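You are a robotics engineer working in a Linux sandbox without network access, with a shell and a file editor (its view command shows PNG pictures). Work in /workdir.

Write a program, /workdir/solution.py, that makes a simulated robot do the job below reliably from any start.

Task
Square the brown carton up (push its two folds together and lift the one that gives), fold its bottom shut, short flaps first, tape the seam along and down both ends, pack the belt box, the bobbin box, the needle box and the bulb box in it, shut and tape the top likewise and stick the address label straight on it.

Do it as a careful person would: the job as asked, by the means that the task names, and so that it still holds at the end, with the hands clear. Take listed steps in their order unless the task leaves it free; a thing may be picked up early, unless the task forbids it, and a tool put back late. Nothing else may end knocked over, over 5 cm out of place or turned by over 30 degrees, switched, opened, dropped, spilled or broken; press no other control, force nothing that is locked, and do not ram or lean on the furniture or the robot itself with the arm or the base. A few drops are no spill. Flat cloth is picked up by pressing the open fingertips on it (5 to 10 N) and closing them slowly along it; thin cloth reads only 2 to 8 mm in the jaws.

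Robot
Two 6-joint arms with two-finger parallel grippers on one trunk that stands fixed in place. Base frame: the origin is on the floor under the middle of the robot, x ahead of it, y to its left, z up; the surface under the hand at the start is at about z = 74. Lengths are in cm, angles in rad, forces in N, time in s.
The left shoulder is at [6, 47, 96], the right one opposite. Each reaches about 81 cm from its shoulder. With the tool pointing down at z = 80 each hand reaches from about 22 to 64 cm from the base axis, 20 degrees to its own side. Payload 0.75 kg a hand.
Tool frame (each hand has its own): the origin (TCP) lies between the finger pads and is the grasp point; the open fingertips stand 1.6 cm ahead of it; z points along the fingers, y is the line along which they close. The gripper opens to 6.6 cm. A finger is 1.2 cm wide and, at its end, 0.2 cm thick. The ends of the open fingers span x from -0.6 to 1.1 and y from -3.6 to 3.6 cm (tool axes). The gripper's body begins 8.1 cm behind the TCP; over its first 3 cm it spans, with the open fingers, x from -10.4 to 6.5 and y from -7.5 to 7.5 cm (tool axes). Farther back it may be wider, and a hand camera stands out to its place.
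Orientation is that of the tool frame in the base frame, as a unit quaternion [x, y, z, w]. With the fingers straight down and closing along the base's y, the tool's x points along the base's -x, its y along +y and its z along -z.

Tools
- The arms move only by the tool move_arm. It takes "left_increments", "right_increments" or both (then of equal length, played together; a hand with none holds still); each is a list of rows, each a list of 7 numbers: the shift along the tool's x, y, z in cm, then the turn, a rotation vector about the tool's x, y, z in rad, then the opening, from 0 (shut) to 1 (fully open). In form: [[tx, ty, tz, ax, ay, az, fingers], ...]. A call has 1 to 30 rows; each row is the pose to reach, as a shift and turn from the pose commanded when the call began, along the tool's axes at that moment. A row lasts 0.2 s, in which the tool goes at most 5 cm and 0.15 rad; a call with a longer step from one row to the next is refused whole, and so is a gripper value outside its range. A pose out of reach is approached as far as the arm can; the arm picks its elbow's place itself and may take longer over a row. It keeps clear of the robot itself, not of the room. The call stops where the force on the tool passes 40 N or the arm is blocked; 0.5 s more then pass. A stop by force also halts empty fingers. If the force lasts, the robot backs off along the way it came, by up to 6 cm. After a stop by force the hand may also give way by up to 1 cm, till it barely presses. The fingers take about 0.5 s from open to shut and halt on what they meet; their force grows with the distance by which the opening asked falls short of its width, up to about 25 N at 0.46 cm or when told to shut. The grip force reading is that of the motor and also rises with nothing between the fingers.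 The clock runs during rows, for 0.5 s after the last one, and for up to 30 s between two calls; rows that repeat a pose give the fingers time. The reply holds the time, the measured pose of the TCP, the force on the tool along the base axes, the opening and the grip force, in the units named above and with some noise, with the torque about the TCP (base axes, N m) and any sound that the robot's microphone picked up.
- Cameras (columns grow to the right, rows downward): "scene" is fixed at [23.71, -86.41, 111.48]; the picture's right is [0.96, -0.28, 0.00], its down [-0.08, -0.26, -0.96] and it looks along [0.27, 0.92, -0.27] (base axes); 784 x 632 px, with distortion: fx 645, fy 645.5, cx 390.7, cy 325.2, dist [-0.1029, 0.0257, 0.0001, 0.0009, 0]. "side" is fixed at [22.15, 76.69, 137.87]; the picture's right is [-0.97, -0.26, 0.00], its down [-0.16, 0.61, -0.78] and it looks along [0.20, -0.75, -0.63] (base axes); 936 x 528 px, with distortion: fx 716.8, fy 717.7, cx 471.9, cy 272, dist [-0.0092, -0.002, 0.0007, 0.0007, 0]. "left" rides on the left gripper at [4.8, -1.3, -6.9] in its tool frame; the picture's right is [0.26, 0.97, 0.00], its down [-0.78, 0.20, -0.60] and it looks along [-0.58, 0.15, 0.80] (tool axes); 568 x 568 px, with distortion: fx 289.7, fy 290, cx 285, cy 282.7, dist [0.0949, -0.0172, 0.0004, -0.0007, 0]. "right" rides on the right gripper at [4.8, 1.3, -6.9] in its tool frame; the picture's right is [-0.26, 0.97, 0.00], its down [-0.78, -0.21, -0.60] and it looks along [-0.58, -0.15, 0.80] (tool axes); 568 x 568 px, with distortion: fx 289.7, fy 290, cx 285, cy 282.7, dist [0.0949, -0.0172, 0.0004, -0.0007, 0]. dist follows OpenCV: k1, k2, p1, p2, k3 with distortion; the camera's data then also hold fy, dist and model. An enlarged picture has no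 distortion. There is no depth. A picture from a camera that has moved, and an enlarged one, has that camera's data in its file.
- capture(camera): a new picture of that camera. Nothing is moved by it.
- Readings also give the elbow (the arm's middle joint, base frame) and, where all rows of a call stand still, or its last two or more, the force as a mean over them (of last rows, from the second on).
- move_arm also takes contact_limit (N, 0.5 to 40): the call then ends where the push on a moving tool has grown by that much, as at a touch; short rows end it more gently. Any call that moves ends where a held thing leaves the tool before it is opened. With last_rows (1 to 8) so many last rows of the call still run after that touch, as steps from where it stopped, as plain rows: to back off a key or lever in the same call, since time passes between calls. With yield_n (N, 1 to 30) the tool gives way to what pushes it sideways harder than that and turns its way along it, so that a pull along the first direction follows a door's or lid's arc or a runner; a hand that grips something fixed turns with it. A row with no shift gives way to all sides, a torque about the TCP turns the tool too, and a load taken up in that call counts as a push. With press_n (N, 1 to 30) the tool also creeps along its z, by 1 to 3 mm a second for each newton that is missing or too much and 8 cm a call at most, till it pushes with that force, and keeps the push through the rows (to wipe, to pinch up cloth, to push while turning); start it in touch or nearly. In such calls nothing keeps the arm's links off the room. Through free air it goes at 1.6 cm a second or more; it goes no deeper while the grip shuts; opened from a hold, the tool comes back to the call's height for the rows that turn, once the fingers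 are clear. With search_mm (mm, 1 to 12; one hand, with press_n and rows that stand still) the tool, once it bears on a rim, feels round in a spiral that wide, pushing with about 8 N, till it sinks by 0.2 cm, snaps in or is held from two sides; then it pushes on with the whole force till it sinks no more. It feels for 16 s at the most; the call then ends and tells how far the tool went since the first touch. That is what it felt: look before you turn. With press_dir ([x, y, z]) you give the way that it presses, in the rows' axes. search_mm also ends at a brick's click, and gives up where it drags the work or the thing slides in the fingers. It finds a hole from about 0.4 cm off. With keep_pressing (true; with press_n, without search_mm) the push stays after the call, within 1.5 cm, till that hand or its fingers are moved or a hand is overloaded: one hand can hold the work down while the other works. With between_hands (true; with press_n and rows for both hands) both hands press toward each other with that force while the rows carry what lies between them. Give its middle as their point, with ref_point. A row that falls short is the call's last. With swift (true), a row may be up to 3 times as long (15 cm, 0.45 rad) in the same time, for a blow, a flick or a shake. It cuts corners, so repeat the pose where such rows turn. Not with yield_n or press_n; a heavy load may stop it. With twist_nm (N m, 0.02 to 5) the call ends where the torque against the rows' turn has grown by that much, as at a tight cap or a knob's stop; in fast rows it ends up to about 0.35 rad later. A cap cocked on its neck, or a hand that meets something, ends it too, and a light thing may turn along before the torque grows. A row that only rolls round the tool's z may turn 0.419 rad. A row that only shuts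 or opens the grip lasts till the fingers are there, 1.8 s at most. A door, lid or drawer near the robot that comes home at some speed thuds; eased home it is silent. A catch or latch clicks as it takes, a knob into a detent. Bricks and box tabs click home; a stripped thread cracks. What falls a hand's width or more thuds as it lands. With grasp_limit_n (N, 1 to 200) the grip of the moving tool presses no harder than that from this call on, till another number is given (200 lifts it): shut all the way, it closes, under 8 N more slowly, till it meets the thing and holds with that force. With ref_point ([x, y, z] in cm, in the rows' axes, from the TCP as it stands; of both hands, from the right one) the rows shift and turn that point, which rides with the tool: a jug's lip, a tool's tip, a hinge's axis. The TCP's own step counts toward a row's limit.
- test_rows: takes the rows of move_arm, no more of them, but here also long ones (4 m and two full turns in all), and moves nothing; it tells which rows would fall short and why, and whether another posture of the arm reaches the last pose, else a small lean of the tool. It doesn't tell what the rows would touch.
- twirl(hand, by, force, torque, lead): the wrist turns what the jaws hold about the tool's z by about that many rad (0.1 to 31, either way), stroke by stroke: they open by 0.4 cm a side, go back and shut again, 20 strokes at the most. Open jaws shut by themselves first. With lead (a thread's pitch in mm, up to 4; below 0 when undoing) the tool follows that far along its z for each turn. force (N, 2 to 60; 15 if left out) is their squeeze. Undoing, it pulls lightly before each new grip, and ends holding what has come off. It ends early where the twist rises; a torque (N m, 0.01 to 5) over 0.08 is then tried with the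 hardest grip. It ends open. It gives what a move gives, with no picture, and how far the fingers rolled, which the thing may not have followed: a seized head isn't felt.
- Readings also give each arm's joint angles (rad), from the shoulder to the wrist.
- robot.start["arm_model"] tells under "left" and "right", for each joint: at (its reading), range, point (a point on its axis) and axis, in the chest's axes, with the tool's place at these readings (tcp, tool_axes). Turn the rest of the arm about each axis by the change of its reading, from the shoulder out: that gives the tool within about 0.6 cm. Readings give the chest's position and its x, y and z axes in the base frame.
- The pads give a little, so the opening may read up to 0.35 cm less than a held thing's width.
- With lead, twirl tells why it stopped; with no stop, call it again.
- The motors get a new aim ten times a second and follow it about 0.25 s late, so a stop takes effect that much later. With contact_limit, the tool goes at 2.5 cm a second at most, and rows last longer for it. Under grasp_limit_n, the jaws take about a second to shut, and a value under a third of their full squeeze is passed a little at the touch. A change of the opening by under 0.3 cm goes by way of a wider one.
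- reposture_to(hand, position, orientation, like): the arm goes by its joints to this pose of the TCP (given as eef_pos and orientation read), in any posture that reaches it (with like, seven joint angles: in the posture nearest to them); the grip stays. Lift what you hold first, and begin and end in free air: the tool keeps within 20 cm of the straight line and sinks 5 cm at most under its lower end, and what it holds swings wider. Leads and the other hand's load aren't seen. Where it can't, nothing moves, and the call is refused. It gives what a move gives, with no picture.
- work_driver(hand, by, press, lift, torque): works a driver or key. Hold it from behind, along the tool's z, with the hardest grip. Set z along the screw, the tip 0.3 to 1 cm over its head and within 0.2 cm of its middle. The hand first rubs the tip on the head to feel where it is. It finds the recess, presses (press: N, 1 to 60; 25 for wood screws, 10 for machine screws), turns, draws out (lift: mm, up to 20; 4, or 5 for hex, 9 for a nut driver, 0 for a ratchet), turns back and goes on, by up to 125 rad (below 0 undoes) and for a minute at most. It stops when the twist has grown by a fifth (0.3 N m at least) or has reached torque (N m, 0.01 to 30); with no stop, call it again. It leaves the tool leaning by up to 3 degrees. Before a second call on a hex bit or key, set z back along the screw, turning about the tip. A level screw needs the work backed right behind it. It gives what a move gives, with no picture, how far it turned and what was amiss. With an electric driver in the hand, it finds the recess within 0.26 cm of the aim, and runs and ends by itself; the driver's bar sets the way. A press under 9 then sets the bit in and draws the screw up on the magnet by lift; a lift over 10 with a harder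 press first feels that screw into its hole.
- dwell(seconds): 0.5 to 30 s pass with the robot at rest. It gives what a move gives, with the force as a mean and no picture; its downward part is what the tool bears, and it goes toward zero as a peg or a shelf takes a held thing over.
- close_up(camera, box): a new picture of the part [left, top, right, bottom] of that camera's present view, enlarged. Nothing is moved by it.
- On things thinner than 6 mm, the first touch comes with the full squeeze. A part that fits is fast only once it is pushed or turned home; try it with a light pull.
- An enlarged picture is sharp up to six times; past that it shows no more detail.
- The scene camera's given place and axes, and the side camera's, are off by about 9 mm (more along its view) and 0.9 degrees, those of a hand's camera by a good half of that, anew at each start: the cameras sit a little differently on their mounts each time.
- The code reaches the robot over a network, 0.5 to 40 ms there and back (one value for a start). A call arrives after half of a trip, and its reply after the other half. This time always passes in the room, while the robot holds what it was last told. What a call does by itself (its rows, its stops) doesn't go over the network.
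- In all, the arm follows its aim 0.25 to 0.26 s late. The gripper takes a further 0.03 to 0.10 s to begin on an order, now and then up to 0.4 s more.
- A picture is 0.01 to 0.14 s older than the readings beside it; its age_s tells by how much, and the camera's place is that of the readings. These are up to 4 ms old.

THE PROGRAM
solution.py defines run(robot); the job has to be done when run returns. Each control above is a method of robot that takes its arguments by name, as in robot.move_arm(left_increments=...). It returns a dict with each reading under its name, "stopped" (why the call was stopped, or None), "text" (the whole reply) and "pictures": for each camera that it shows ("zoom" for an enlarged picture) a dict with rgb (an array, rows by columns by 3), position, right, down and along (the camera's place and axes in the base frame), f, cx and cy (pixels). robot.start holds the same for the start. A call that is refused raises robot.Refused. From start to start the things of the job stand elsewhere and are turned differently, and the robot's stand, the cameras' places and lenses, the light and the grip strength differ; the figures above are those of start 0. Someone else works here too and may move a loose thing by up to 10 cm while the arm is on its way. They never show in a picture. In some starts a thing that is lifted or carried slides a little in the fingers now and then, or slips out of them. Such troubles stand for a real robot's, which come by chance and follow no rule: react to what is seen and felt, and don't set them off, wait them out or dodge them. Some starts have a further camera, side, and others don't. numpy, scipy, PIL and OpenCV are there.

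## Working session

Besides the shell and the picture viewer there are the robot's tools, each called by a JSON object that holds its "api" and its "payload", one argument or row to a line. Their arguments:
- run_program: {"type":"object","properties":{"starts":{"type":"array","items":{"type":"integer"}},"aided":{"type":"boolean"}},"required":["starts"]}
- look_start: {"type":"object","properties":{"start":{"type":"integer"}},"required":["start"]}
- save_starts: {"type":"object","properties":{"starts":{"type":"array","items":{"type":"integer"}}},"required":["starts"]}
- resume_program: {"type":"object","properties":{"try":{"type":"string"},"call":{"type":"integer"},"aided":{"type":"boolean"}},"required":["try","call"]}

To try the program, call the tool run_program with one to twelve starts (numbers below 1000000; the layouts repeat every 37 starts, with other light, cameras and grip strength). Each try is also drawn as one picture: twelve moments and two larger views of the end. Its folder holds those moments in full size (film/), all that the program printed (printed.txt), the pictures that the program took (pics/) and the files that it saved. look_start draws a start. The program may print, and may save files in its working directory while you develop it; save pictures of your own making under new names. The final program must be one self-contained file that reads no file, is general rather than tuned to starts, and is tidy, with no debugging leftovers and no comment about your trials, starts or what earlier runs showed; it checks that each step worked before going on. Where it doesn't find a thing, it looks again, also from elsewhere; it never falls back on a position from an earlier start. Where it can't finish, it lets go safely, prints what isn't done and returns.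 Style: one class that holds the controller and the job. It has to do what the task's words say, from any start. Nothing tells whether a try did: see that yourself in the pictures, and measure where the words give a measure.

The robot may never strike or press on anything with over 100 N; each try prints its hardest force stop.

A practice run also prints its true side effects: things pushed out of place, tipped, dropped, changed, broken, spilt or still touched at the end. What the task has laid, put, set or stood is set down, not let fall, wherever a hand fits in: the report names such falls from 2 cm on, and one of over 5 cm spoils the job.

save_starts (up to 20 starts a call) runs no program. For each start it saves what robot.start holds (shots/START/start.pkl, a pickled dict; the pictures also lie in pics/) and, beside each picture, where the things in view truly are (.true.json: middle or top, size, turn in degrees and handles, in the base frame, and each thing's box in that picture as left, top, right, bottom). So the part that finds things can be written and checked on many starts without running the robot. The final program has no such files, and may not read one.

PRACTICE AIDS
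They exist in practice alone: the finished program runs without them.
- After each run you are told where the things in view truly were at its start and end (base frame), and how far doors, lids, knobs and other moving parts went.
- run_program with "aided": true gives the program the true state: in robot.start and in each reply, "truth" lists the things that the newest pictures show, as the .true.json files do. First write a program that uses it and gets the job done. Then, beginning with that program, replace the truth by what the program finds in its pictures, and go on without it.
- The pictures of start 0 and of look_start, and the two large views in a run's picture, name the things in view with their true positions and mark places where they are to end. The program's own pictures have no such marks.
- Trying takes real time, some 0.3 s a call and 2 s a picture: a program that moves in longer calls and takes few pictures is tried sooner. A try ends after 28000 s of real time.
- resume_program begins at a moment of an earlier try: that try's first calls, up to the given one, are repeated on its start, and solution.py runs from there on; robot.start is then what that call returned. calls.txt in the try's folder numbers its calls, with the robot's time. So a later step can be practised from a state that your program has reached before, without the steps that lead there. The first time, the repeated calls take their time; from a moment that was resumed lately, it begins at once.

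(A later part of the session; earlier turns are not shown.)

```bash
cd /workdir; cat lib/job.py | sed -n 800,1060p
```

```text
        self.slants = {h: self.clasp_slant(h, way)[0] for h in HANDS}
        for force in (0, 8):
            self.bear(way[:1], force)
        self.mark("clasped")
        return K, way

    def bear(self, steps, force):
        """Leads the clasped carton on, with the hands pressing toward each other."""
        self.move(**{h: [self.push(h, on_wall(h, T, a, self.slants[h]), T[:3, 1] * OWN[h] * force) for T, a in steps] for h in HANDS}, hold=1)

    def unclasp(self, way, goal):
        for force in (7, 0):
            self.bear(way[-1:], force)
        self.mark("down")
        self.move(**{h: [shift(on_wall(h, *way[-1], self.slants[h], 2.5), Z * z) for z in (0, 3)] for h in HANDS})
        self.find_standing(goal)

    def carry(self, goal):
        """Moves the carton when its short flaps cannot be pinched any more."""
        way = self.clasp(lambda K: self.carrying_way(K, goal))[1]
        self.bear(way[1:-1], 14 if self.feet else 9)
        self.unclasp(way, goal)

    def packing_place(self, places=None):
        """Where the left hand can reach both the boxes and the inside of the upright carton, and its room there."""
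        places = places or [shift(T, Z * UPRIGHT) for T in nearby([36, -2, 185], np.arange(-6, 5, 2), np.arange(-10, 11, 2), np.arange(-20, 31, 10))]
        spread, grips = standing_carton(90, (0, SPREAD), 90), {name: self.box_grips(name) for name in BOXES}
        goal, room = self.best(places, lambda K: self.room_for(placed(K, spread)) - 0.5,
                               *[lambda K, name=name: self.box_ways(name, K, grips[name], spread)[1] + 0.55 for name in BOXES],
                               *[lambda K, h=h: min(self.slide_way(h, K, K)[1], self.spread_way(h, K)[1]) for h in HANDS], enough=1.0)
        self.say("pack at", goal[:2, 3], heading(goal), room)
        return goal, room

    def sight_turn(self, T):
        """By how many degrees the clasped carton is turned past the pose T."""
        view, parts = self.look("scene"), self.clasped_parts()
        fits = [fit_outline([view], lambda x: placed(T @ pose(x[:3], rot(rad(x[3:]))), parts), [0, 0, 0, 0, angle, 0], [1, 1, 1, 4, 20, 4], "brown")
                for angle in (0, -30, 30, -60, 60)]
        x, tally = max(fits, key=lambda fit: fit[1][0] @ [2, -1])
        self.say("turn", x, tally)
        return x[4]

    def turn_over(self):
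        """Brings the carton to where the hands have room, lifts it between them and turns it upright."""
        ends = [self.packing_place()[0], *(frame(xy, 180, UPRIGHT) for xy in ((36, -2), (37, -6), (37, 2)))]
        turns = [(end, height, sense) for end in ends for height in (91, 94) for sense in (1, -1)]

        def plan(K):
            return self.best(turns, *self.clasp_ratings(lambda turn: self.turning_way(K, *turn)), enough=0.9)

        K = self.carton()
        if plan(K)[1] < 0.7:
            places = [shift(T, Z * self.level) for T in nearby([36.5, -6, 168], np.arange(-3, 4, 1.5), np.arange(-6, 7, 3), np.arange(-16, 17, 8))]
            goal, room = self.best(places, *self.clasp_ratings(lambda T: self.carrying_way(K, T)), lambda T: plan(T @ frame((0, 0), -5))[1], enough=0.9)
            self.say("carry to", goal[:2, 3], heading(goal), room)
            self.carry(goal)
        K, way = self.clasp(lambda K: self.turning_way(K, *plan(K)[0]))
        (goal, height, sense), room = plan(K)
        self.say("turn", goal[:2, 3], height, sense, room, self.slants)
        self.bear(way[1:5], 9)
        self.bear(way[4:-3], 14)
        self.mark("turned")
        lag, upright = 0, way[-4][0]
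        for attempt in range(2):
            behind = -sense * self.sight_turn(upright)
            if abs(behind) < 12:
                break
            ways = {more: self.turning_way(K, goal, height, sense, more) for more in lag + behind * np.array([1, 0.7, 0.4, 0])}
            lag = self.best(ways, lambda more: self.clasp_slant(LEFT, ways[more][-4:], [self.slants[LEFT]])[1], enough=0.3)[0]
            way = ways[lag]
            self.bear(way[-4:-3], 14)
            self.mark("caught up")
        self.bear(way[-3:-1], 14)
        self.level, self.feet, self.upper = UPRIGHT, 90, (0, 0)
        self.unclasp(way, goal)

    def in_frame(self, T, way, room):
        return list(inv(T) @ np.array(way)), room

    def spread_way(self, h, K):
        steps = [(25, 4), (25, 0), (0, 0), (-25, 0), (-50, 0), (-75, 0), (-45, 0), (-15, 0), (-10, 6)]
        ways = [[tip(apply(flap(LONG, -OWN[h], angle), [0, -0.5, 5.5]) + Z * z, lean(90 * OWN[h] + turn, pitch)) for angle, z in steps]
                for pitch in (55, 62) for turn in (0, 15, -15)]
        return self.pick_way(h, K, ways, ignore=("arm", "carton"), opening=0)

    def spread_flaps(self):
        """Moves the carton to where it can be packed, and bends both long flaps outward to make room for the hand."""
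        goal, room = self.packing_place()
        if self.packing_place([self.carton()])[1] < room - 0.5:
            self.slide(goal)
        for attempt in range(3):
            K, ways = self.line_up(self.carton(), self.spread_way, self.find_standing, {LEFT: 0.7, RIGHT: 0.7})
            ways = {h: list(K @ np.array(way)) for h, way in ways.items()}
            self.move(**{h: ways[h][0] for h in HANDS}, grip={LEFT: 0, RIGHT: 0}, hold=1)
            self.move(**{h: ways[h][1:6] for h in HANDS}, hold=10)
            self.mark("spread")
            self.move(**{h: ways[h][6:] for h in HANDS})
            self.expect_flaps(0, SPREAD)
            self.park(RIGHT)
            self.move(grip={LEFT: 1.0})
            self.find_standing()
            if self.places["carton"][[5, 7]].max() < SPREAD + 10:
                return
        raise Stuck("the carton's flaps do not stay spread")

    def box_grips(self, name):
        """The grips that have room at a box, each with its way down to it."""
        (length, width, height), x = BOXES[name][1], self.places[name]
        B = frame(x[:2], x[2], TRAY_FLOOR + height / 2)
        grips = [tip([offset, 0, height / 2 - 1.25], lean(0, pitch)) for offset in (0, 0.8, 1.6, -0.8) for pitch in (76, 70, 64, 83, 90)]
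        options = [(grip, [shift(B @ frame((0, 0), turn) @ grip, Z * z) for z in (6, 3, 0)]) for grip in grips for turn in (0, 180, 172, 188)]
        return [option for option in options if self.rate_pick(name, option[1], self.around(np.eye(4), {})) > -1.5]

    def rate_pick(self, name, way, solids):
        return self.rate(LEFT, way, ("arm", name), opening=(BOXES[name][1][1] + 1.6) / FULL_GAP, touch=("tray", "table"), solids=solids)

    def box_ways(self, name, K, grips, carton=None):
        """A grip, the way down to a box and the way down to its slot in the carton."""
        (length, width, height), (slot, floor) = BOXES[name][1], SLOTS[name]
        solids = self.solids if carton is None else self.around(K, carton)
        seat = pose([slot, 0, floor + height / 2 - UPRIGHT], rot(-Y * rad(7) * np.sign(slot)) @ rot(Z * np.pi / 2))
        options = ((grip, pick, [K @ shift(seat @ grip, [0, side, z]) for z in np.linspace(TABLE + 19.5 - floor, 0, 7)])
                   for side in (0, 0.6, 1.2) for grip, pick in grips)
        return self.best(options, lambda o: self.rate(LEFT, o[2], ("arm", *BOXES), opening=(width + 0.8) / FULL_GAP, solids=solids),
                         lambda o: self.rate_pick(name, o[1], solids), enough=0.8)

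    def pack_box(self, name):
        length, width, height = BOXES[name][1]

        def find():
            return self.find_box(name, self.glances(LEFT), self.places[name], (12, 12, 30))

        def choose(h, B):
            option, room = self.box_ways(name, self.carton(), self.box_grips(name))
            if option is None:
                raise Stuck("the hand has no room at it")
            return self.in_frame(B, option[1], room)

        self.line_up(find(), choose, find, {LEFT: 1.0})
        (grip, pick, place), room = self.box_ways(name, self.carton(), self.box_grips(name))
        self.say(name, "room", room, self.places[name])
        self.travel(LEFT, pick[0], margin=1)
        self.move(left=pick[1], grip={LEFT: min((width + 1.6) / FULL_GAP, 1)})
        self.creep(LEFT, blend(pick[1], pick[2], 0.6), pick[2])
        self.move(grip={LEFT: 0}, hold=4, grasp_limit_n=14)
        self.mark("gripped", [LEFT])
        self.lift(name, width, left=pick[::-1])
        self.forget(name)
        self.load[LEFT] = np.c_[apply(inv(grip), np.outer((-1, 0, 1), X * (length - width) / 2)), np.full(3, width / 2 + 0.3)]
        self.move(left=pick[0])
        self.travel(LEFT, place[0], margin=1.5)
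        self.settle(LEFT)
        self.move(left=place[1:-1])
        self.creep(LEFT, blend(place[-2], place[-1], 0.6))
        self.move(left=self.push(LEFT, place[-1], -2 * Z), speed=3, hold=1)
        if self.gap(LEFT) < width - 0.8:
            raise Stuck("it slipped from the jaws")
        self.release(left=(width + 0.6) / FULL_GAP)
        self.move(left=place[-2::-1], speed=12)
        self.move(grip={LEFT: 1.0})
        self.boxes("up")

    # ---- the label

    def peel_way(self, L, grip, solids=None):
        """From before the label's overhang to it, and up and back with it."""
        ways = [[label_at(BITE - LABEL[0] / 2 + ahead, z, pitch) @ grip for ahead, z in ((-4, 1), (-2.2, 0), (0, 0), (0, 0.8), (-1.5, 3), (-4, 11))]
                for pitch in (32, 38, 26, 44)]
        return self.pick_way(RIGHT, L, ways, 1.0, touch=("feeder",), opening=0.5, solids=solids)

    def label_way(self, K, grip, solids=None):
        """The way that lands the label's free end on the carton first, and then draws the fingers out from under it."""
        free = LABEL[0] - BITE
        steps = [(LABEL[0] / 2 - free * np.cos(a), free * np.sin(a) + z) for a, z in zip(rad([43, 43, 36, 24, 12, 7]), (3, 0, 0, 0, 0, 0))]
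        ways = [[K @ LABEL_SPOT @ label_at(*step, pitch) @ grip for step in steps + [(-6, 1.8), (-8, 2.4), (-8, 6)]] for pitch in (32, 38, 44)]
        return self.pick_way(RIGHT, np.eye(4), ways, 1.0, touch=("carton",), opening=0.2, solids=solids, load=np.zeros((0, 4)))

    def label_grip(self, K, solids=None):
        """The grip on the label that leaves the hand most room at both the feeder and the carton, and that room."""
        L = frame(self.places["address label"][:2], self.places["address label"][2], LABEL_HEIGHT)
        grips = [tip([BITE - LABEL[0] / 2, 0, 0], lean(turn, 0, roll)) for turn in (0, 12, -12, 24, -24, 36, -36) for roll in (90, -90)]
        return self.best(grips, lambda grip: self.peel_way(L, grip, solids)[1], lambda grip: self.label_way(K, grip, solids)[1], enough=1.0)

    def take_label(self):
        """Pinches the label's overhang and draws it off the feeder."""
        self.park(LEFT)
        x = self.places["address label"]
        above = self.look_from(RIGHT, [*x[:2], LABEL_HEIGHT])
        L = self.find_label([above, self.look("scene")], x, (12, 12, 30))
        grip = self.label_grip(self.carton())[0]
        L, ways = self.line_up(L, lambda h, L: self.peel_way(L, grip),
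                               lambda: self.find_label([self.look(RIGHT), above], self.places["address label"], (12, 12, 30)), {RIGHT: 0.8})
        way = list(L @ np.array(ways[RIGHT]))
        self.say("label", self.places["address label"], grip[:3, 2])
        self.move(right=way[1], grip={RIGHT: 0.45}, speed=5)
        self.creep(RIGHT, blend(way[1], way[2], 0.6), way[2])
        self.move(right=way[3], grip={RIGHT: 0}, speed=1.5, hold=3, grasp_limit_n=200)
        self.mark("label pinched")
        self.move(right=way[4:], speed=4)
        self.held = inv(grip)
        self.load[RIGHT] = np.c_[apply(self.held, [(x, y, -1 - x / 4) for x in (-4, 0, 4.5) for y in (-2.8, 2.8)]), np.full(6, 1.5)]
        self.mark("label up")

    def sight_label(self):
        """Measures with the left camera how the label sits in the right jaws."""
        T, views = self.at(RIGHT) @ self.held, []
        for attempt in range(3):
            views.append(self.look_from(LEFT, T[:3, 3], 26, views, T[:3, 2]))
            x, tally = fit_outline(views[-1:], lambda x: placed(T @ frame(x[:2], x[2]), hanging_label(x[3])), [0, 0, 0, 14], [0.7, 0.7, 6, 4], "white",
                                   reaches=(40, 24, 14, 8, 5, 4))
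            self.say("label in hand", x, tally)
            if tally[0, 0] > max(0.65 * tally[0, 1], 20):
                self.held = self.held @ frame(x[:2], x[2])
                return
        raise Stuck("the label is not in the jaws")

    def lay_label(self):
        """Lays the label on the carton's top, along the seam; the left hand holds the carton while the right one lets go."""
        self.travel(RIGHT, self.label_way(self.carton(), inv(self.held))[0][0], margin=1.5, pace=0.5)
        self.sight_label()
        K = self.find_standing()
        self.load[RIGHT] = np.zeros((0, 4))
        way = self.label_way(K, inv(self.held))[0]
        self.move(right=way[0], speed=4)
        self.settle(RIGHT)
        self.creep(RIGHT, *way[1:6])
        self.mark("label laid")
        pin = self.best([[beside_seam(K, z, along) for z in (3, 0)] for along in (-2, -5, 1, 3)],
                        lambda way: self.rate(LEFT, way, ("carton",), opening=0))[0]
        self.travel(LEFT, pin[0], opening=0, margin=1)
        self.move(left=self.push(LEFT, pin[1], -12 * Z), speed=5)
        self.release(right=0.18)
        self.move(right=way[6:], speed=3)
        self.mark("label free")
        self.move(left=shift(pin[0], Z * 3))
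        self.park(LEFT)

    def press_label(self):
        """Finds the label on the carton and presses it on all over, with the open and with the shut fingers."""
        spot = self.carton() @ LABEL_SPOT
        views = [self.look_from(RIGHT, spot[:3, 3]), self.look("scene")]
        x = self.find("address label", RIGHT, lambda: placed(pose(Z * (spot[2, 3] - LABEL_HEIGHT)), LABEL_SHAPE), "white",
                      np.r_[spot[:2, 3], heading(spot)], (6, 6, 30), views)
        spot = frame(x[:2], x[2], spot[2, 3])
        self.say("label off by", (inv(self.find_standing() @ LABEL_SPOT) @ spot)[:2, 3], heading(inv(self.carton() @ LABEL_SPOT) @ spot))
        rows = [[tip([along, 0, 1.2], lean(turn, pitch)) for along in np.linspace(-4.6, 4.6, 5)] for pitch in (65, 55, 75, 45) for turn in (0, 180)]
        dabs = spot @ np.array(self.pick_way(RIGHT, spot, rows, touch=("carton",), opening=0.75)[0])
        self.travel(RIGHT, shift(dabs[0], Z * 2), opening=0.75, margin=1.5)
        for opening, row in ((0.75, dabs), (0, dabs[::-1])):
            self.move(grip={RIGHT: opening}, hold=2)
            self.move(right=[P for T in row for P in (T, *(self.push(RIGHT, shift(T, -Z * 1.2), -force * Z) for force in (9, 10)), T)], speed=5)
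        self.move(right=shift(dabs[0], Z * 5))
        self.park(RIGHT)
        self.mark("label stuck")

    def say(self, *words):
        print(*words)
```

```bash
cd /workdir; cat lib/core.py
```

```text
import re
from contextlib import suppress

import numpy as np
import cv2
from scipy.optimize import least_squares
from scipy.spatial.transform import Rotation

LEFT, RIGHT = HANDS = ("left", "right")
X, Y, Z = np.eye(3)
TABLE = 74.0
JOINTS = [0, 1, 3, 4, 5, 6]
UPPER_ARM, FOREARM, HAND_LENGTH, ELBOW_OFFSET = 30.594, 30.0, 19.975, 0.1974
TOOL_IN_WRIST = np.array([[0.0, 0, 1], [0, 1, 0], [-1, 0, 0]])
JOINT_FRICTION = np.array([4.0, 9.5, 8.5, 3.0, 3.0, 6.0]) / 1000
JOINT_SAG = np.array([0.0, 3.5, 2.8, 7.0, 0.7, -2.5]) / 1000
JOINT_STIFFNESS = np.array([70.0, 190, 160, 40, 55, 20])
MOST_GIVE = 5.1
TIP = 1.6
FULL_GAP = 6.6
FINGER_POINTS = 24
rad = np.radians


class Stuck(Exception):
    pass


def unit(v):
    v = np.asarray(v, float)
    return v / np.linalg.norm(v)


def rot(v):
    return Rotation.from_rotvec(v).as_matrix()


def rotvec(R):
    return Rotation.from_matrix(R).as_rotvec()


def pose(p, R=None):
    T = np.eye(4)
    T[:3, 3] = p
    if R is not None:
        T[:3, :3] = R
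    return T


def inv(T):
    return pose(-T[:3, :3].T @ T[:3, 3], T[:3, :3].T)


def apply(T, points):
    return np.asarray(points, float) @ T[:3, :3].T + T[:3, 3]


def shift(T, d):
    return pose(T[:3, 3] + d, T[:3, :3])


def turn_about(T, point, v):
    R = rot(v)
    return pose(point - R @ point, R) @ T


def axes(z, y):
    z = unit(z)
    y = unit(y - z * (z @ y))
    return np.c_[np.cross(y, z), y, z]


def blend(A, B, s):
    return pose(A[:3, 3] + (B[:3, 3] - A[:3, 3]) * s, A[:3, :3] @ rot(rotvec(A[:3, :3].T @ B[:3, :3]) * s))


def subdivided(way, parts):
    way, s = np.array(way), np.arange(parts)[:, None, None] / parts
    poses = np.r_[(way[:-1, None] * (1 - s) + way[1:, None] * s).reshape(-1, 4, 4), way[-1:]]
    u, _, v = np.linalg.svd(poses[:, :3, :3])
    poses[:, :3, :3] = u @ v
    return poses


def span(A, B, distance, angle):
    """How far two poses are apart, in units of a distance or an angle, whichever is more."""
    return max(np.linalg.norm(B[:3, 3] - A[:3, 3]) / distance, np.linalg.norm(rotvec(A[:3, :3].T @ B[:3, :3])) / angle)


def camera_pose(picture):
    return pose(picture["position"], Rotation.from_matrix(np.c_[picture["right"], picture["down"], picture["along"]]).as_matrix())


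def tip(p, R, side=0.0):
    """The tool pose that has the fingertips' middle, or a point `side` cm off it along y, at p."""
    return pose(np.asarray(p, float) - TIP * R[:, 2] - side * R[:, 1], R)


def spin(axis, angles):
    """Rotation matrices about a coordinate axis, one for each angle."""
    R = np.zeros(np.shape(angles) + (3, 3))
    i, j = (axis + 1) % 3, (axis + 2) % 3
    R[..., axis, axis] = 1
    R[..., i, i] = R[..., j, j] = np.cos(angles)
    R[..., j, i] = np.sin(angles)
    R[..., i, j] = -R[..., j, i]
    return R


def block(centre, size, R=None):
    return pose(centre, R), np.asarray(size, float) / 2


def grid(xs, ys, zs, radius=0.0):
    return [(x, y, z, radius) for x in xs for y in ys for z in zs]


def hand_spheres(opening):
    """Points with radii that outline the gripper, in the tool frame."""
    gap = opening * FULL_GAP / 2
    spheres = []
    for back in (0.0, 1.5, 3.0, 5.0, 6.7):
        wide, inner, outer = 0.6 + 0.32 * back, gap + 0.1 * back, gap + 0.2 + 0.38 * back
        spheres += grid((-wide, wide), (-outer, -inner, inner, outer), (TIP - back,))
    spheres += grid((-2.5, 1.5), np.linspace(-7.5, 7.5, 7), (-7.1, -9.9))
    spheres += grid((4.0, 6.2), (-2.4, 0.0, 2.4), (-6.7, -8.9))
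    spheres += grid((-11.0, -8.5, -6.0), (-2.7, 0.0, 2.7), (-9.1, -13.7))
    spheres += grid((0.0,), (0.0,), (-12.0, -15.0, -18.0, -20.0), 3.4)
    return np.array(spheres)


def block_distances(points, solids):
    """How far points are from each of some blocks, along the first axis of the result."""
    T, half = (np.array(part) for part in zip(*solids))
    d = np.abs((points.reshape(-1, 3) - T[:, None, :3, 3]) @ T[:, :3, :3]) - half[:, None]
    return (np.sqrt((np.maximum(d, 0) ** 2).sum(2)) + np.minimum(d.max(2), 0)).reshape(len(T), *points.shape[:-1])


class Arms:
    def __init__(self, robot):
        self.robot = robot
        self.last = robot.start
        chest = np.array(robot.start["chest position"])
        model = robot.start["arm_model"]
        self.shoulder = {h: chest + model[h]["point"][1] for h in HANDS}
        self.sense = {h: np.sign(model[h]["axis"][0][2]) for h in HANDS}
        self.limits = np.array(model[LEFT]["range"])[JOINTS] + [0.02, -0.02]
        self.limits[4] = 0.2, 2.0
        self.limits[2, 0] = 0.4
        self.offset = {h: np.zeros(6) for h in HANDS}
        self.opening = {h: 1.0 for h in HANDS}
        self.load = {h: np.zeros((0, 4)) for h in HANDS}
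        self.commanded, self.aim, self.drift, self.bias = {}, {}, {}, {}
        for h in HANDS:
            self.resync(h)
        self.mount = {h: inv(self.commanded[h]) @ camera_pose(robot.start["pictures"][h]) for h in HANDS}
        self.solids = {"table": block([70, 0, TABLE - 5], [94, 300, 10]),
                       "platform": block([-10, 0, 73.5], [57, 130, 20])}
        self.rng = np.random.default_rng(0)
        self.heard = []

    # ---- kinematics

    def chain(self, h, q):
        """Elbow, wrist, tool position and tool axes for joint angles q (any leading shape)."""
        q, s = np.asarray(q, float), self.sense[h]
        waist = spin(2, s * q[..., 0])
        elbow = self.shoulder[h] + UPPER_ARM * (waist @ spin(1, q[..., 1] + ELBOW_OFFSET))[..., 2]
        fore = waist @ spin(1, q[..., 1] + q[..., 2] - np.pi / 2)
        wrist = elbow + FOREARM * fore[..., 0]
        R = fore @ spin(0, s * q[..., 3]) @ spin(1, q[..., 4]) @ spin(0, s * q[..., 5]) @ TOOL_IN_WRIST
        return elbow, wrist, wrist + HAND_LENGTH * R[..., 2], R

    def fk(self, h, q):
        return pose(*self.chain(h, q)[2:])

    def ik(self, h, T):
        """The joint angles that put the tool at the poses T, with the wrist bent forward; NaN where it is too far."""
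        s, T = self.sense[h], np.asarray(T)
        x, y, z = np.moveaxis(T[..., :3, 3] - HAND_LENGTH * T[..., :3, 2] - self.shoulder[h], -1, 0)
        d = np.sqrt(x * x + y * y + z * z)
        d = np.where((d > 12) & (d < UPPER_ARM + FOREARM - 0.2), d, np.nan)
        q0 = s * np.arctan2(y, x)
        upper = np.arctan2(np.hypot(x, y), z) - np.arccos((UPPER_ARM ** 2 + d * d - FOREARM ** 2) / (2 * UPPER_ARM * d))
        bend = np.arccos((d * d - UPPER_ARM ** 2 - FOREARM ** 2) / (2 * UPPER_ARM * FOREARM))
        M = np.swapaxes(spin(2, s * q0) @ spin(1, upper + bend - np.pi / 2), -1, -2) @ T[..., :3, :3] @ TOOL_IN_WRIST.T
        Q = np.stack([q0, upper - ELBOW_OFFSET, bend + ELBOW_OFFSET, s * np.arctan2(M[..., 1, 0], -M[..., 2, 0]),
                      np.arccos(np.clip(M[..., 0, 0], -1, 1)), s * np.arctan2(M[..., 0, 1], M[..., 0, 2])], -1)
        return (Q - self.offset[h] + np.pi) % (2 * np.pi) - np.pi + self.offset[h]

    def leeway(self, h, Q):
        """How far joint angles stay from their limits and from the stretched arm; negative if they are out of reach."""
        Q = Q - self.offset[h]
        return np.nan_to_num(np.minimum(Q - self.limits[:, 0], self.limits[:, 1] - Q).min(-1), nan=-1.0)

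    def postures(self, h, T):
        q = self.ik(h, T)
        return [q] if self.leeway(h, q) > 0 else []

    def follow(self, h, poses, q=None, jump=0.7):
        """Joint angles along closely spaced poses, starting from q; None if the arm cannot follow them."""
        Q = self.ik(h, poses)
        if self.leeway(h, Q).min() > 0 and np.abs(np.diff(Q, axis=0, prepend=[Q[0] if q is None else q])).max() <= jump:
            return Q
        return None

    def loaded(self, h, T, force, point=(0, 0, TIP)):
        """The pose to aim at so that the soft arm, held at T by what it touches, pushes with this force at a tool point."""
        q = self.ik(h, T)
        if self.leeway(h, q) <= 0:
            raise Stuck(f"a pose is out of the {h} hand's reach")
        p, R = self.chain(h, q + np.r_[np.eye(6) * 1e-4, np.zeros((1, 6))])[2:]
        lever = p + R @ np.array(point, float)
        give = (lever[:6] - lever[6]) / 1e-2 @ force / JOINT_STIFFNESS
        return self.fk(h, q + give / max(np.linalg.norm(give @ (p[:6] - p[6])) / 1e-4 / MOST_GIVE, 1))

    def within_reach(self, h, T, point):
        """The pose T, turned about a point just so far that the arm is not stretched."""
        wrist = T[:3, 3] - HAND_LENGTH * T[:3, 2]
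        axis = unit(np.cross(wrist - point, self.shoulder[h] - wrist))
        return self.best([turn_about(T, point, axis * rad(a)) for a in range(13)], lambda T: self.leeway(h, self.ik(h, T)), enough=0.25)[0]

    def read_pose(self, h):
        return pose(self.last[h + "_eef_pos"], Rotation.from_quat(self.last[h + "_orientation"]).as_matrix())

    def joints(self, h):
        coarse, fine = np.array(self.last[h + "_joint angles"])[JOINTS], self.ik(h, self.read_pose(h))
        return (fine if np.abs(fine - coarse).max() < 0.03 else coarse) + self.offset[h]

    def at(self, h):
        return self.fk(h, self.joints(h))

    def goal(self, h):
        return self.fk(h, self.aim[h])

    def tip_at(self, h, side=0.0):
        return apply(self.at(h), [0, side, TIP])

    def gap(self, h):
        return self.last[h + "_finger_gap"]

    def resync(self, h):
        self.commanded[h], self.aim[h] = self.read_pose(h), self.joints(h)
        self.drift[h], self.bias[h] = np.zeros(6), np.zeros(6)

    # ---- clearance

    def body(self, h, Q, opening=None, load=None):
        """Centres (poses x points x 3) and radii of the spheres that outline an arm and its load."""
        elbow, wrist, p, R = self.chain(h, np.atleast_2d(Q))
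        spheres = np.r_[hand_spheres(self.opening[h] if opening is None else opening), self.load[h] if load is None else load]
        hand = p[:, None] + np.einsum("nij,kj->nki", R, spheres[:, :3])
        along = np.linspace(0, 0.85, 6)[None, :, None]
        arm = elbow[:, None] * (1 - along) + wrist[:, None] * along
        return np.concatenate([hand, arm], 1), np.r_[spheres[:, 3], np.full(6, 3.4)]

    def gaps(self, h, Q, ignore=(), opening=None, touch=(), solids=None, load=None):
        """The least distances to the solids and to the other arm, for each row of joint angles; the fingers may `touch` some."""
        points, radii = self.body(h, Q, opening, load)
        solids = {name: solid for name, solid in (solids or self.solids).items() if not name.startswith(ignore)}
        distances = block_distances(points, solids.values()) - radii
        gaps = {name: d[:, FINGER_POINTS * name.startswith(touch):].min(1) for name, d in zip(solids, distances)}
        if "arm" not in ignore:
            there, sizes = self.body(HANDS[h == LEFT], self.aim[HANDS[h == LEFT]])
            d2 = (points ** 2).sum(2)[:, :, None] + (there ** 2).sum(2)[:, None] - 2 * points @ there.transpose(0, 2, 1)
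            gaps["arm"] = (np.sqrt(np.maximum(d2, 0)) - radii[:, None] - sizes).min((1, 2)) - 1.0
        return gaps

    def clearance(self, h, Q, ignore=(), **options):
        return np.min(list(self.gaps(h, Q, ignore, **options).values()), 0)

    def rate(self, h, way, ignore=("arm",), **options):
        """How roomy a way through some poses is, in cm; nearness to the joints' limits counts like nearness to a solid."""
        Q = self.ik(h, subdivided(way, 4))
        leeway = self.leeway(h, Q).min()
        if leeway <= 0.03 or np.abs(np.diff(Q, axis=0)).max(initial=0) > 0.5:
            return -99.0
        return min(8 * leeway, self.clearance(h, Q[::4], ignore, **options).min())

    def best(self, options, *ratings, enough=1.5):
        """The option whose worst rating is highest, and that rating; of those with enough, the first."""
        choice, highest = None, -np.inf
        for option in options:
            worst = enough
            for rating in ratings:
                if worst > highest:
                    worst = min(worst, rating(option))
            if worst > highest:
                choice, highest = option, worst
            if highest >= enough:
                break
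        return choice, highest

    def plan(self, h, target, margin=2.0, ignore=()):
        """A path by the joints from the present aim to the target angles that keeps clear of everything."""
        start = self.aim[h]
        weights = np.array([55, 55, 40, 18, 22, 12.0])
        ends = self.clearance(h, [start, target], ignore)
        if ends[1] < -1.6:
            raise Stuck(f"there is no room for the {h} hand")

        def line(a, b):
            return np.linspace(a, b, int(np.linalg.norm((b - a) * weights) / 1.5) + 2)

        def free(a, b):
            Q = line(a, b)
            need = np.full(len(Q), margin)
            for end, gap in zip((start, target), ends):
                need = np.minimum(need, gap - 0.15 + 0.15 * np.linalg.norm((Q - end) * weights, axis=1))
            return np.all(self.clearance(h, Q, ignore) >= need)

        def raised(q):
            T, options = self.fk(h, q), [[]]
            for d in (Z * 6, -T[:3, 2] * 6 + Z * 2, Z * 14, -T[:3, 2] * 8 + Z * 12, Z * 24 - X * 4):
                path = self.follow(h, [shift(T, d * s) for s in (0.25, 0.5, 0.75, 1)], q)
                if path is not None and free(q, path[-1]):
                    options.append([path[-1]])
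            return options

        def length(nodes):
            return np.linalg.norm(np.diff(nodes, axis=0) * weights, axis=1).sum()

        if free(start, target):
            return [target]
        routes = [([start] + a, b + [target]) for a in raised(start) for b in raised(target)]
        for head, tail in sorted(routes, key=lambda r: length(r[0] + r[1])):
            if free(head[-1], tail[0]):
                return head[1:] + tail
        for attempt in range(250):
            head, tail = routes[self.rng.integers(len(routes))]
            via = (head[-1] + tail[0]) / 2 + self.rng.normal(size=6) * [0.3, 0.3, 0.3, 0.5, 0.5, 0.7] * (0.5 + attempt / 300)
            via = np.clip(via - [0, 0.2, 0, 0, 0, 0], *self.limits.T)
            if self.clearance(h, via, ignore)[0] > margin and free(head[-1], via) and free(via, tail[0]):
                return head[1:] + [via] + tail
        if margin > 0.3:
            return self.plan(h, target, margin - 1, ignore)
        raise Stuck(f"no free way for the {h} hand")

    # ---- motion

    def call(self, name, **arguments):
        reply = getattr(self.robot, name)(**arguments)
        if "left_eef_pos" in reply:
            self.last = reply
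            self.heard += [sound for line in re.findall(r"heard: (.*)", reply["text"]) for sound in line.split(", ")]
        return reply

    def motor_pose(self, h, q):
        """The pose to command so that the soft, rubbing joints come to the true angles q."""
        self.drift[h] = np.clip(self.drift[h] + (q - self.aim[h]) / 0.002, -1, 1)
        self.aim[h] = q
        return self.fk(h, q - self.offset[h] + JOINT_FRICTION * self.drift[h] - JOINT_SAG + self.bias[h])

    def play(self, paths, hold=0, **options):
        """Runs rows of true joint angles, for one hand or both."""
        rows = [{h: self.commanded[h] for h in paths}]
        for i in range(max(len(Q) for Q in paths.values()) + hold):
            before, after = rows[-1], {h: self.motor_pose(h, Q[min(i, len(Q) - 1)]) for h, Q in paths.items()}
            parts = int(max(span(before[h], after[h], 4.9, 0.147) for h in paths)) + 1
            rows += [{h: blend(before[h], after[h], (k + 1) / parts) for h in paths} for k in range(parts)]
        for chunk in np.array_split(rows[1:], np.ceil((len(rows) - 1) / 30)):
            steps = {h: [inv(self.commanded[h]) @ row[h] for row in chunk] for h in paths}
            reply = self.call("move_arm", **options, **{
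                h + "_increments": [[*map(float, S[:3, 3]), *map(float, rotvec(S[:3, :3])), float(self.opening[h])] for S in steps[h]]
                for h in paths})
            self.commanded.update(chunk[-1])
            if reply["stopped"]:
                for h in paths:
                    self.resync(h)
                raise Stuck(f"a move was stopped ({reply['stopped']})")
            for h in paths:
                if f"{h} hand out of reach" in reply["text"]:
                    self.anchor(h)

    def anchor(self, h):
        """After a row has fallen short, gives the robot a pose to hold that is known here too."""
        for T in (self.commanded[h], self.read_pose(h)):
            with suppress(self.robot.Refused):
                self.call("reposture_to", hand=h, position=T[:3, 3].tolist(), orientation=Rotation.from_matrix(T[:3, :3]).as_quat().tolist(),
                          like=list(self.last[h + "_joint angles"]))
                if T is self.commanded[h]:
                    return
                break
        self.resync(h)
        raise Stuck(f"the {h} arm cannot take a pose")

    def settle(self, *hands, within=0.15):
        """Takes out what is left of the tracking error of hands that stand in free air."""
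        for attempt in range(3):
            astray = [h for h in hands if span(self.at(h), self.goal(h), within, 0.02) > 1]
            if not astray:
                return
            for h in astray:
                error = np.clip(self.aim[h] - self.joints(h), -0.04, 0.04)
                moves = np.abs(error) > 0.0015
                self.bias[h] = self.bias[h] + error * moves * np.where(error * self.drift[h] < 0, 0.5, 1.0)
                self.drift[h] = np.where(moves, np.sign(error), self.drift[h])
            self.play({h: [self.aim[h]] for h in astray})

    def creep(self, h, *poses):
        """Goes on in short steps, each corrected by the tracking error of the one before."""
        for T in poses:
            self.bias[h] = self.bias[h] + np.clip(self.aim[h] - self.joints(h), -0.02, 0.02)
            self.move(**{h: T}, speed=3)

    def move(self, left=None, right=None, speed=8.0, turn=0.6, hold=0, grip=None, **options):
        """Moves the tools on straight lines through true poses; lists for both hands keep in step."""
        ways = {h: list(way) if isinstance(way, list) else [way] for h, way in zip(HANDS, (left, right)) if way is not None}
        for h, opening in (grip or {}).items():
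            self.opening[h] = opening
            ways.setdefault(h, [self.goal(h)])
        legs = max(len(way) for way in ways.values())
        ways = {h: [self.goal(h)] + way + way[-1:] * (legs - len(way)) for h, way in ways.items()}
        rows = np.max([[span(a, b, speed, turn) / 0.2 for a, b in zip(way, way[1:])] for way in ways.values()], 0)
        marks = np.r_[0, np.cumsum(rows + 1e-6)]
        times = np.interp(np.linspace(0, marks[-1], int(np.ceil(marks[-1])) + 1)[1:], marks, np.arange(legs + 1))
        for refinement in range(4):
            paths = {h: self.follow(h, [blend(way[i], way[i + 1], t - i) for t in times for i in [min(int(t), legs - 1)]], self.aim[h], 2.0)
                     for h, way in ways.items()}
            if any(Q is None for Q in paths.values()):
                raise Stuck("a hand cannot follow its way")
            jumps = np.max([np.abs(np.diff(np.r_[[self.aim[h]], Q], axis=0)).max(1) for h, Q in paths.items()], 0) > 0.3
            if not jumps.any():
                break
            times = np.sort(np.r_[times, ((np.r_[0, times[:-1]] + times) / 2)[jumps]])
        else:
            raise Stuck("a hand's way twists its wrist")
        self.play(paths, hold, **options)

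    def travel(self, h, target, opening=None, margin=2.0, ignore=(), pace=1.0):
        """Goes through free air to a pose or to joint angles."""
        if np.shape(target) == (4, 4):
            options = self.postures(h, target)
            if not options:
                raise Stuck(f"a pose is out of the {h} hand's reach")
            target = min(options, key=lambda q: np.abs(q - self.aim[h]).sum())
        if opening is not None:
            self.opening[h] = opening
        nodes = [self.aim[h]] + self.plan(h, target, margin, ignore)
        self.bias[h] = self.bias[h] * 0.5
        Q = np.concatenate([np.linspace(a, b, 60) for a, b in zip(nodes, nodes[1:])])
        p, R = self.chain(h, Q)[2:]
        turned = np.linalg.norm(rotvec(R[:-1].transpose(0, 2, 1) @ R[1:]), axis=1)
        cost = np.max([np.linalg.norm(np.diff(p, axis=0), axis=1) / 4.0, turned / 0.135, np.abs(np.diff(Q, axis=0)).max(1) / 0.2], 0)
        marks = np.r_[0, np.cumsum(cost / pace + 1e-9)]
        times = np.linspace(0, marks[-1], int(np.ceil(marks[-1])) + 1)[1:]
        self.play({h: np.array([np.interp(times, marks, column) for column in Q.T]).T})
```

```bash
cd /workdir; grep -n "== 8 " runs/099_start23/log.txt; sed -n '/== 8 /,$p' runs/099_start23/log.txt | grep -v "   T " | cut -c1-200 | head -190
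```

```text
76:== 8 fold the long bottom flaps #238
== 8 fold the long bottom flaps #238
gun grip #247 l: tip [40.4 -5.9 97.7] err [-0.   0.2 -0.1] F [ 4. -5. -1.] g 4.56 r: tip [ 40.8 -39.7  74.4] err [-0.4 -0.1 -0.2] F [-4. -1.  3.] g 2.24
   gaps [2.24]
gun up #250 g 2.18
== 9 take the tape gun #252
   standing [ 37.7 -10.4 144.1  89.8  93.   55.   90.2  55. ]
held #262 g 2.18
   held at 0.2
== 10 hold the bottom shut #264
   gun [ 0.9  0.  -0.1  0.5 -4.  -0.8] [[123, 140], [17, 21]]
 G approach #271 est [-14.7   0.3  -5.1] true [-14.9   0.8  -5.1] axis [0. 1.] b -20/-20 K [ 0.4 -0.2] 1 g 2.18 cmd [-15.   0.  -5.]
 G stroke   #274 est [-10.6   0.1   1.7] true [-12.3   1.    0.8] axis [-0.  2.] b -22/-17 K [ 0.4 -0.2] 1 g 2.3 cmd [-9.8 -0.4  1. ]
   no rips at 0 (-12.549999999999999, -5, -20, 2)
 G approach #279 est [-14.9   0.9  -5. ] true [-16.3   1.4  -5.7] axis [1. 0.] b -20/-16 K [ 0.4 -0.2] 1 g 2.24 cmd [-15.    0.9  -5. ]
 G stroke   #282 est [-10.8   0.9   0.9] true [-12.8   1.5  -0.2] axis [-0.  1.] b -22/-16 K [ 0.4 -0.2] 1 g 2.32 cmd [-9.9  0.5  1. ]
   no rips at 0.9 (-12.549999999999999, -5, -20, 2)
 G approach #288 est [-14.9  -1.1  -5. ] true [-16.5  -0.6  -5.9] axis [1. 0.] b -20/-15 K [ 0.4 -0.2] 1 g 2.24 cmd [-15.   -0.9  -5. ]
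   ! 290 ['heard: rip']
 G stroke   #291 est [-10.9  -1.1   1. ] true [-12.8  -0.5  -0.2] axis [0. 1.] b -22/-16 K [ 0.4 -0.2] 1 g 2.32 cmd [-9.8 -1.3  1. ]
   gun [-0.4  0.  -0.6 -2.6  1.4 -0.8] [[81, 112], [0, 0]]
   ! 296 ['heard: rip']
 G approach #299 est [-10.9   0.    2.6] true [-12.2   0.3   0.9] axis [ 3. -1.] b 0/4 K [ 0.4 -0.2] 1 g 2.18 cmd [-10.5   0.    2.4]
   ! 301 ['heard: rip, snap']
 G stroke   #302 est [-6.3  2.1 -1.3] true [-12.3   3.7  -1.8] axis [-5. 11.] b 9/23 K [0.6 0.5] -2 g 2.94 cmd [-2.4  1.4 -0.9]
 G at 10    #308 est [11.3  0.4  0.2] true [-5.8  5.4  1.6] axis [-0. 15.] b 17/38 K [ 8.8 -0.5] 6 g 3.89 cmd [11.5  1.2 -1.4]
 G approach #315 est [13.7 -0.3 -0.5] true [11.   5.5  1.6] axis [ 8. 13.] b 57/66 K [0. 0.] -0 g 2.3 cmd [13.7 -0.4 -0.4]
 G stroke   #318 est [ 9.1  0.1 -4.5] true [-1.2  9.5  1.5] axis [24. 18.] b 59/77 K [ 8.8 -0.5] 6 g 2.69 cmd [ 9.4 -0.  -5. ]
   again 0 (12.549999999999999, -0.4, 57, -6.5)
 G approach #325 est [14.  -1.5 -0.2] true [5.8 9.3 1.7] axis [24. 16.] b 57/62 K [ 8.8 -0.5] 6 g 1.96 cmd [13.7 -1.4 -0.4]
 G stroke   #328 est [ 9.5 -1.3 -4.6] true [ 8.5 15.3 -1.4] axis [41. 24.] b 59/55 K [ 8.8 -0.5] 6 g 1.85 cmd [ 9.3 -1.  -5. ]
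   no rips at -1 (12.549999999999999, -0.4, 57, -6.5)
 G approach #333 est [13.9 -2.  -0.6] true [11.7 14.3  2.2] axis [37. 25.] b 57/53 K [ 8.9 -0.9] 6 g 1.85 cmd [13.7 -2.2 -0.4]
 G stroke   #336 est [ 9.1 -2.  -4.1] true [ 8.3 14.7 -1.2] axis [41. 24.] b 59/54 K [ 8.8 -0.8] 6 g 1.85 cmd [ 9.2 -1.8 -5. ]
   no rips at -1.8 (12.549999999999999, -0.4, 57, -6.5)
 G approach #340 est [13.8  0.6 -0.6] true [12.  17.2  2.2] axis [37. 25.] b 57/52 K [ 8.9 -0.9] 6 g 1.85 cmd [13.7  0.5 -0.4]
 G stroke   #343 est [ 9.6  0.8 -4.7] true [ 8.8 17.2 -1.7] axis [40. 24.] b 58/53 K [ 8.8 -0.8] 6 g 1.85 cmd [ 9.4  0.9 -5. ]
   no rips at 0.9 (12.549999999999999, -0.4, 57, -6.5)
 G approach #350 est [13.8 -1.1 -0.4] true [11.8 15.3  2.3] axis [38. 24.] b 57/53 K [ 8.8 -0.8] 6 g 1.85 cmd [13.7 -1.  -0.4]
 G stroke   #353 est [ 9.2 -0.7 -4.7] true [ 8.1 15.8 -1.8] axis [40. 23.] b 60/55 K [ 8.8 -0.8] 6 g 1.85 cmd [ 9.3 -0.6 -5. ]
 G cut      #359 est [21.9  0.3  4.9] true [13.5  3.6  2.5] axis [7. 6.] b 11/11 K [ 8.7 -0.9] 5 g 1.85 cmd [22. -0.  5.]
== 11 tape the bottom #361
over its place #367 g 1.85
laid #370 g 1.82
   MOVED red tape gun #248..374 by [ 3.6 -0.2  0. ] tilt 0
== 12 put the tape gun back #375
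   standing [ 31.   -5.2 149.8  90.6  90.   90.1  90.   90. ]
   bare left 0.0 [-1.3  1.3]
Could not check the bottom's tape: a stretch of the seam is bare.
   at 387 ['check_tape:755']
gun grip #401 l: tip [ 32.7  36.2 102.9] err [-0.3  0.2 -0.1] F [ 3. -3.  1.] g 6.61 r: tip [ 44.7 -39.9  74.5] err [-0.2  0.1 -0.1] F [-5. -1.  4.] g 2.27
   gaps [2.27]
gun up #404 g 2.18
== 9 take the tape gun #406
   standing [ 30.9  -4.8 150.4  90.5  90.   87.7  89.9  88.9]
held #413 g 2.18
   held at 0.23
== 10 hold the bottom shut #415
   gun [ 0.7  0.  -0.1  0.7 -3.4 -0.7] [[144, 170], [17, 19]]
 G approach #421 est [-14.8   0.1  -4.9] true [-14.4  -0.5  -4.9] axis [-2.  1.] b -20/-20 K [-0.2  0.3] -1 g 2.18 cmd [-15.  -0.  -5.]
   ! 423 ['heard: rip']
 G stroke   #424 est [-11.    0.2   0.8] true [-12.3  -0.6  -0.2] axis [-2.  0.] b -22/-17 K [-0.2  0.3] -1 g 2.32 cmd [-9.8 -0.3  1.1]
   gun [ 0.7 -0.   0.2  0.  -2.6 -2. ] [[110, 134], [0, 0]]
 G approach #432 est [-10.5  -0.    2.5] true [-10.   -0.6   2.6] axis [-0. -0.] b 0/1 K [-0.2  0.3] -1 g 2.18 cmd [-10.5   0.    2.4]
   ! 434 ['heard: rip, rip, rip']
 G stroke   #435 est [-2.5  0.4  1.3] true [-1.4  0.3  1.5] axis [-0.  1.] b 6/5 K [-0.2  0.3] -1 g 2.18 cmd [-2.4  1.4 -0.8]
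   ! 440 ['heard: rip, rip, rip']
 G at 10    #441 est [11.  -0.1  1.3] true [10.7  0.5  1.5] axis [-1.  1.] b 16/18 K [0.1 0. ] -1 g 2.21 cmd [11.6  1.2 -1.3]
 G approach #448 est [13.7 -0.4 -0.4] true [15.7 -0.1 -1.9] axis [-2. -3.] b 57/52 K [-0. -0.] -1 g 2.27 cmd [13.8 -0.4 -0.4]
 G stroke   #451 est [10.4 -0.4 -5. ] true [12.8  0.1 -6.9] axis [ 8. -3.] b 58/52 K [0. 0.] -0 g 2.32 cmd [ 9.3 -0.3 -4.9]
   again 0 (12.549999999999999, -0.4, 57, -6.5)
 G approach #456 est [13.9 -1.4 -0.4] true [16.  -0.6 -2.1] axis [ 4. -5.] b 56/51 K [0. 0.] -0 g 2.24 cmd [13.8 -1.4 -0.4]
 G stroke   #459 est [10.6 -1.6 -4.5] true [12.9 -0.9 -6.4] axis [ 8. -4.] b 58/52 K [0. 0.] -0 g 2.3 cmd [ 9.2 -1.3 -4.9]
   no rips at -1 (12.549999999999999, -0.4, 57, -6.5)
 G approach #463 est [13.9 -2.2 -0.5] true [16.2 -1.5 -2.4] axis [ 3. -6.] b 56/50 K [0. 0.] -0 g 2.27 cmd [13.8 -2.2 -0.4]
   ! 465 ['heard: rip']
 G stroke   #466 est [10.6 -2.4 -4.3] true [12.9 -1.7 -6.2] axis [ 8. -4.] b 58/52 K [0. 0.] -0 g 2.3 cmd [ 9.1 -2.1 -4.9]
   ! 468 ['heard: snap']
 G cut      #469 est [18.  -0.2 -4.6] true [19.7  0.  -5.1] axis [ 3. -1.] b 22/20 K [0. 0.] -0 g 2.24 cmd [18. -0. -5.]
== 11 tape the bottom #471
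over its place #477 g 2.21
laid #480 g 2.18
== 12 put the tape gun back #485
   standing [ 30.9  -5.3 149.2  90.7  90.   90.1  90.   90. ]
   bare left 0.0 [1.3]
Could not check the bottom's tape: a stretch of the seam is bare.
   at 497 ['check_tape:755']
gun grip #511 l: tip [ 33.   36.2 103.1] err [-0.   0.1  0.1] F [ 3. -2.  2.] g 6.55 r: tip [ 44.8 -39.2  74.6] err [ 0.1 -0.  -0. ] F [-2. -0.  5.] g 2.18
   gaps [2.18]
gun up #514 g 2.18
== 9 take the tape gun #516
   standing [ 30.9  -5.  149.5  90.3  90.   87.6  90.   89. ]
held #523 g 2.18
   held at 0.23
== 10 hold the bottom shut #525
   gun [ 0.4  0.  -0.2  0.  -0.8 -0.5] [[109, 124], [16, 20]]
 G approach #531 est [-15.   -0.2  -5. ] true [-14.9  -0.3  -5.1] axis [-0.  0.] b -20/-20 K [-0.  0.] -1 g 2.18 cmd [-15.   0.  -5.]
   ! 533 ['heard: rip']
 G stroke   #534 est [-10.7  -0.    0.8] true [-12.4  -0.4  -0.3] axis [-0.  0.] b -23/-16 K [-0.  0.] -1 g 2.35 cmd [-9.7 -0.3  1. ]
   gun [ 0.6  0.   0.2  0.1 -1.8 -1.6] [[117, 142], [0, 0]]
 G approach #540 est [-10.6   0.    2.4] true [-10.5  -0.2   2.6] axis [ 0. -0.] b 0/1 K [-0.  0.] -1 g 2.18 cmd [-10.5   0.    2.4]
   ! 542 ['heard: rip, rip, rip']
 G stroke   #543 est [-2.5  0.1  1.2] true [-1.8  0.4  1.5] axis [1. 1.] b 6/5 K [-0.  0.] -1 g 2.16 cmd [-2.5  1.4 -0.8]
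   ! 548 ['heard: rip, rip, rip']
 G at 10    #549 est [10.9 -0.3  1. ] true [9.9 1.3 1.5] axis [0. 3.] b 16/21 K [-0.1 -0.3] -2 g 2.3 cmd [11.6  1.3 -1.3]
 G approach #556 est [13.8 -0.4 -0.6] true [15.6  1.  -1.8] axis [-2. -0.] b 56/52 K [-0.1 -0.3] -2 g 2.24 cmd [13.7 -0.4 -0.4]
   ! 558 ['heard: rip']
 G stroke   #559 est [10.2 -0.5 -4.6] true [12.9  1.9 -6.4] axis [10. -2.] b 58/52 K [-0.1 -0.3] -2 g 2.3 cmd [ 9.3 -0.3 -4.9]
   again 0 (12.549999999999999, -0.4, 57, -6.5)
 G approach #563 est [14.  -1.4 -0.5] true [16.4  1.3 -2.2] axis [ 5. -3.] b 56/50 K [-0.1 -0.3] -2 g 2.27 cmd [13.7 -1.4 -0.4]
 G stroke   #566 est [10.4 -1.3 -4.8] true [13.   1.1 -6.5] axis [ 9. -1.] b 58/52 K [-0.1 -0.3] -2 g 2.27 cmd [ 9.2 -1.3 -4.9]
   ! 568 ['heard: snap']
 G cut      #569 est [18.1 -0.  -4.6] true [20.2  2.4 -4.8] axis [3. 2.] b 22/19 K [-0.1 -0.3] -2 g 2.24 cmd [18. -0. -5.]
== 11 tape the bottom #571
over its place #577 g 2.21
laid #580 g 2.18
== 12 put the tape gun back #585
   standing [ 31.   -5.3 149.1  90.7  90.   90.1  90.   90. ]
   bare left 0.0 [1.3]
Could not check the bottom's tape: a stretch of the seam is bare.
   at 597 ['check_tape:755']
gun grip #611 l: tip [ 32.8  36.3 103. ] err [-0.3  0.3  0. ] F [ 2. -2.  2.] g 6.58 r: tip [ 44.5 -39.8  74.6] err [-0.  0.  0.] F [ 2. -1.  6.] g 2.18
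   gaps [2.18]
gun up #614 g 2.18
== 9 take the tape gun #616
   standing [ 30.9  -5.  149.2  90.1  90.   87.4  89.9  89.3]
held #623 g 2.18
   held at 0.22
== 10 hold the bottom shut #625
   gun [ 0.5  0.  -0.1  0.5 -3.3 -0.9] [[134, 155], [18, 19]]
 G approach #632 est [-14.9   0.   -5.1] true [-14.6  -0.3  -5. ] axis [-1.  1.] b -20/-20 K [-0.1  0.1] -1 g 2.18 cmd [-15.  -0.  -5.]
   ! 634 ['heard: rip, rip']
 G stroke   #635 est [-10.7   0.1   1.2] true [-12.3  -0.4   0.1] axis [-2.  0.] b -22/-15 K [-0.1  0.1] -1 g 2.38 cmd [-9.8 -0.2  1.1]
   gun [ 0.8 -0.   0.6 -0.4 -2.7 -1.6] [[89, 110], [0, 0]]
 G approach #642 est [-10.6  -0.2   2.5] true [-10.4  -0.8   2.9] axis [ 0. -1.] b 0/1 K [-0.1  0.1] -1 g 2.18 cmd [-10.5   0.    2.4]
   ! 644 ['heard: rip, rip, rip']
 G stroke   #645 est [-2.5  0.2  1. ] true [-1.9  0.3  1.5] axis [0. 1.] b 6/6 K [-0.1  0.1] -1 g 2.18 cmd [-2.4  1.4 -0.8]
   ! 650 ['heard: rip, rip, rip']
 G at 10    #651 est [10.9 -0.3  1. ] true [10.6  1.   1.5] axis [0. 2.] b 16/19 K [ 0.1 -0.2] -1 g 2.21 cmd [11.6  1.3 -1.3]
 G approach #658 est [13.7 -0.3 -0.7] true [15.7  0.1 -1.9] axis [-4. -2.] b 57/52 K [ 0.1 -0.2] -1 g 2.3 cmd [13.7 -0.4 -0.4]
 G stroke   #661 est [10.5 -0.6 -4.9] true [12.8 -0.9 -6.4] axis [ 4. -3.] b 58/53 K [0. 0.] -0 g 2.32 cmd [ 9.3 -0.3 -4.9]
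   again 0 (12.549999999999999, -0.4, 57, -6.5)
 G approach #666 est [13.8 -1.5 -0.3] true [16.  -1.5 -1.7] axis [-1. -6.] b 56/51 K [0. 0.] -0 g 2.3 cmd [13.7 -1.4 -0.4]
 G stroke   #669 est [10.4 -1.3 -4.4] true [12.9 -1.1 -6.1] axis [ 7. -5.] b 58/52 K [0. 0.] -0 g 2.32 cmd [ 9.2 -1.3 -4.9]
   no rips at -1 (12.549999999999999, -0.4, 57, -6.5)
 G approach #673 est [13.8 -2.3 -0.4] true [15.9 -2.4 -1.7] axis [-1. -8.] b 56/52 K [0. 0.] -0 g 2.27 cmd [13.8 -2.2 -0.4]
 G stroke   #676 est [10.4 -2.1 -4.7] true [12.9 -2.2 -6.4] axis [ 5. -5.] b 58/53 K [0. 0.] -0 g 2.32 cmd [ 9.1 -2.1 -4.9]
   no rips at -1.8 (12.549999999999999, -0.4, 57, -6.5)
 G approach #683 est [13.7  0.3 -1.1] true [15.9  0.1 -2.6] axis [ 2. -6.] b 57/53 K [0. 0.] -0 g 2.27 cmd [13.8  0.5 -0.4]
 G stroke   #686 est [10.6  0.5 -5.4] true [12.8  0.3 -7.1] axis [ 5. -5.] b 59/53 K [0. 0.] -0 g 2.3 cmd [ 9.4  0.6 -4.9]
   no rips at 0.9 (12.549999999999999, -0.4, 57, -6.5)
 G approach #693 est [13.8 -1.  -0.4] true [16.  -1.1 -1.8] axis [ 0. -7.] b 56/51 K [0. 0.] -0 g 2.27 cmd [13.7 -1.  -0.4]
 G stroke   #696 est [10.6 -1.  -4.7] true [12.9 -1.1 -6.4] axis [ 5. -5.] b 58/53 K [0. 0.] -0 g 2.3 cmd [ 9.3 -0.9 -4.9]
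   ! 698 ['heard: snap']
 G cut      #699 est [17.9 -0.3 -4.6] true [19.9 -0.5 -4.9] axis [ 3. -2.] b 22/19 K [0. 0.] -0 g 2.27 cmd [18. -0. -5.]
== 11 tape the bottom #701
over its place #707 g 2.27
laid #710 g 2.18
== 12 put the tape gun back #715
   standing [ 31.   -5.4 148.2  90.6  90.   90.1  90.   90. ]
   bare left 0.0 [1.3]
Could not check the bottom's tape: a stretch of the seam is bare.
   at 727 ['check_tape:755']
real 1666s
```

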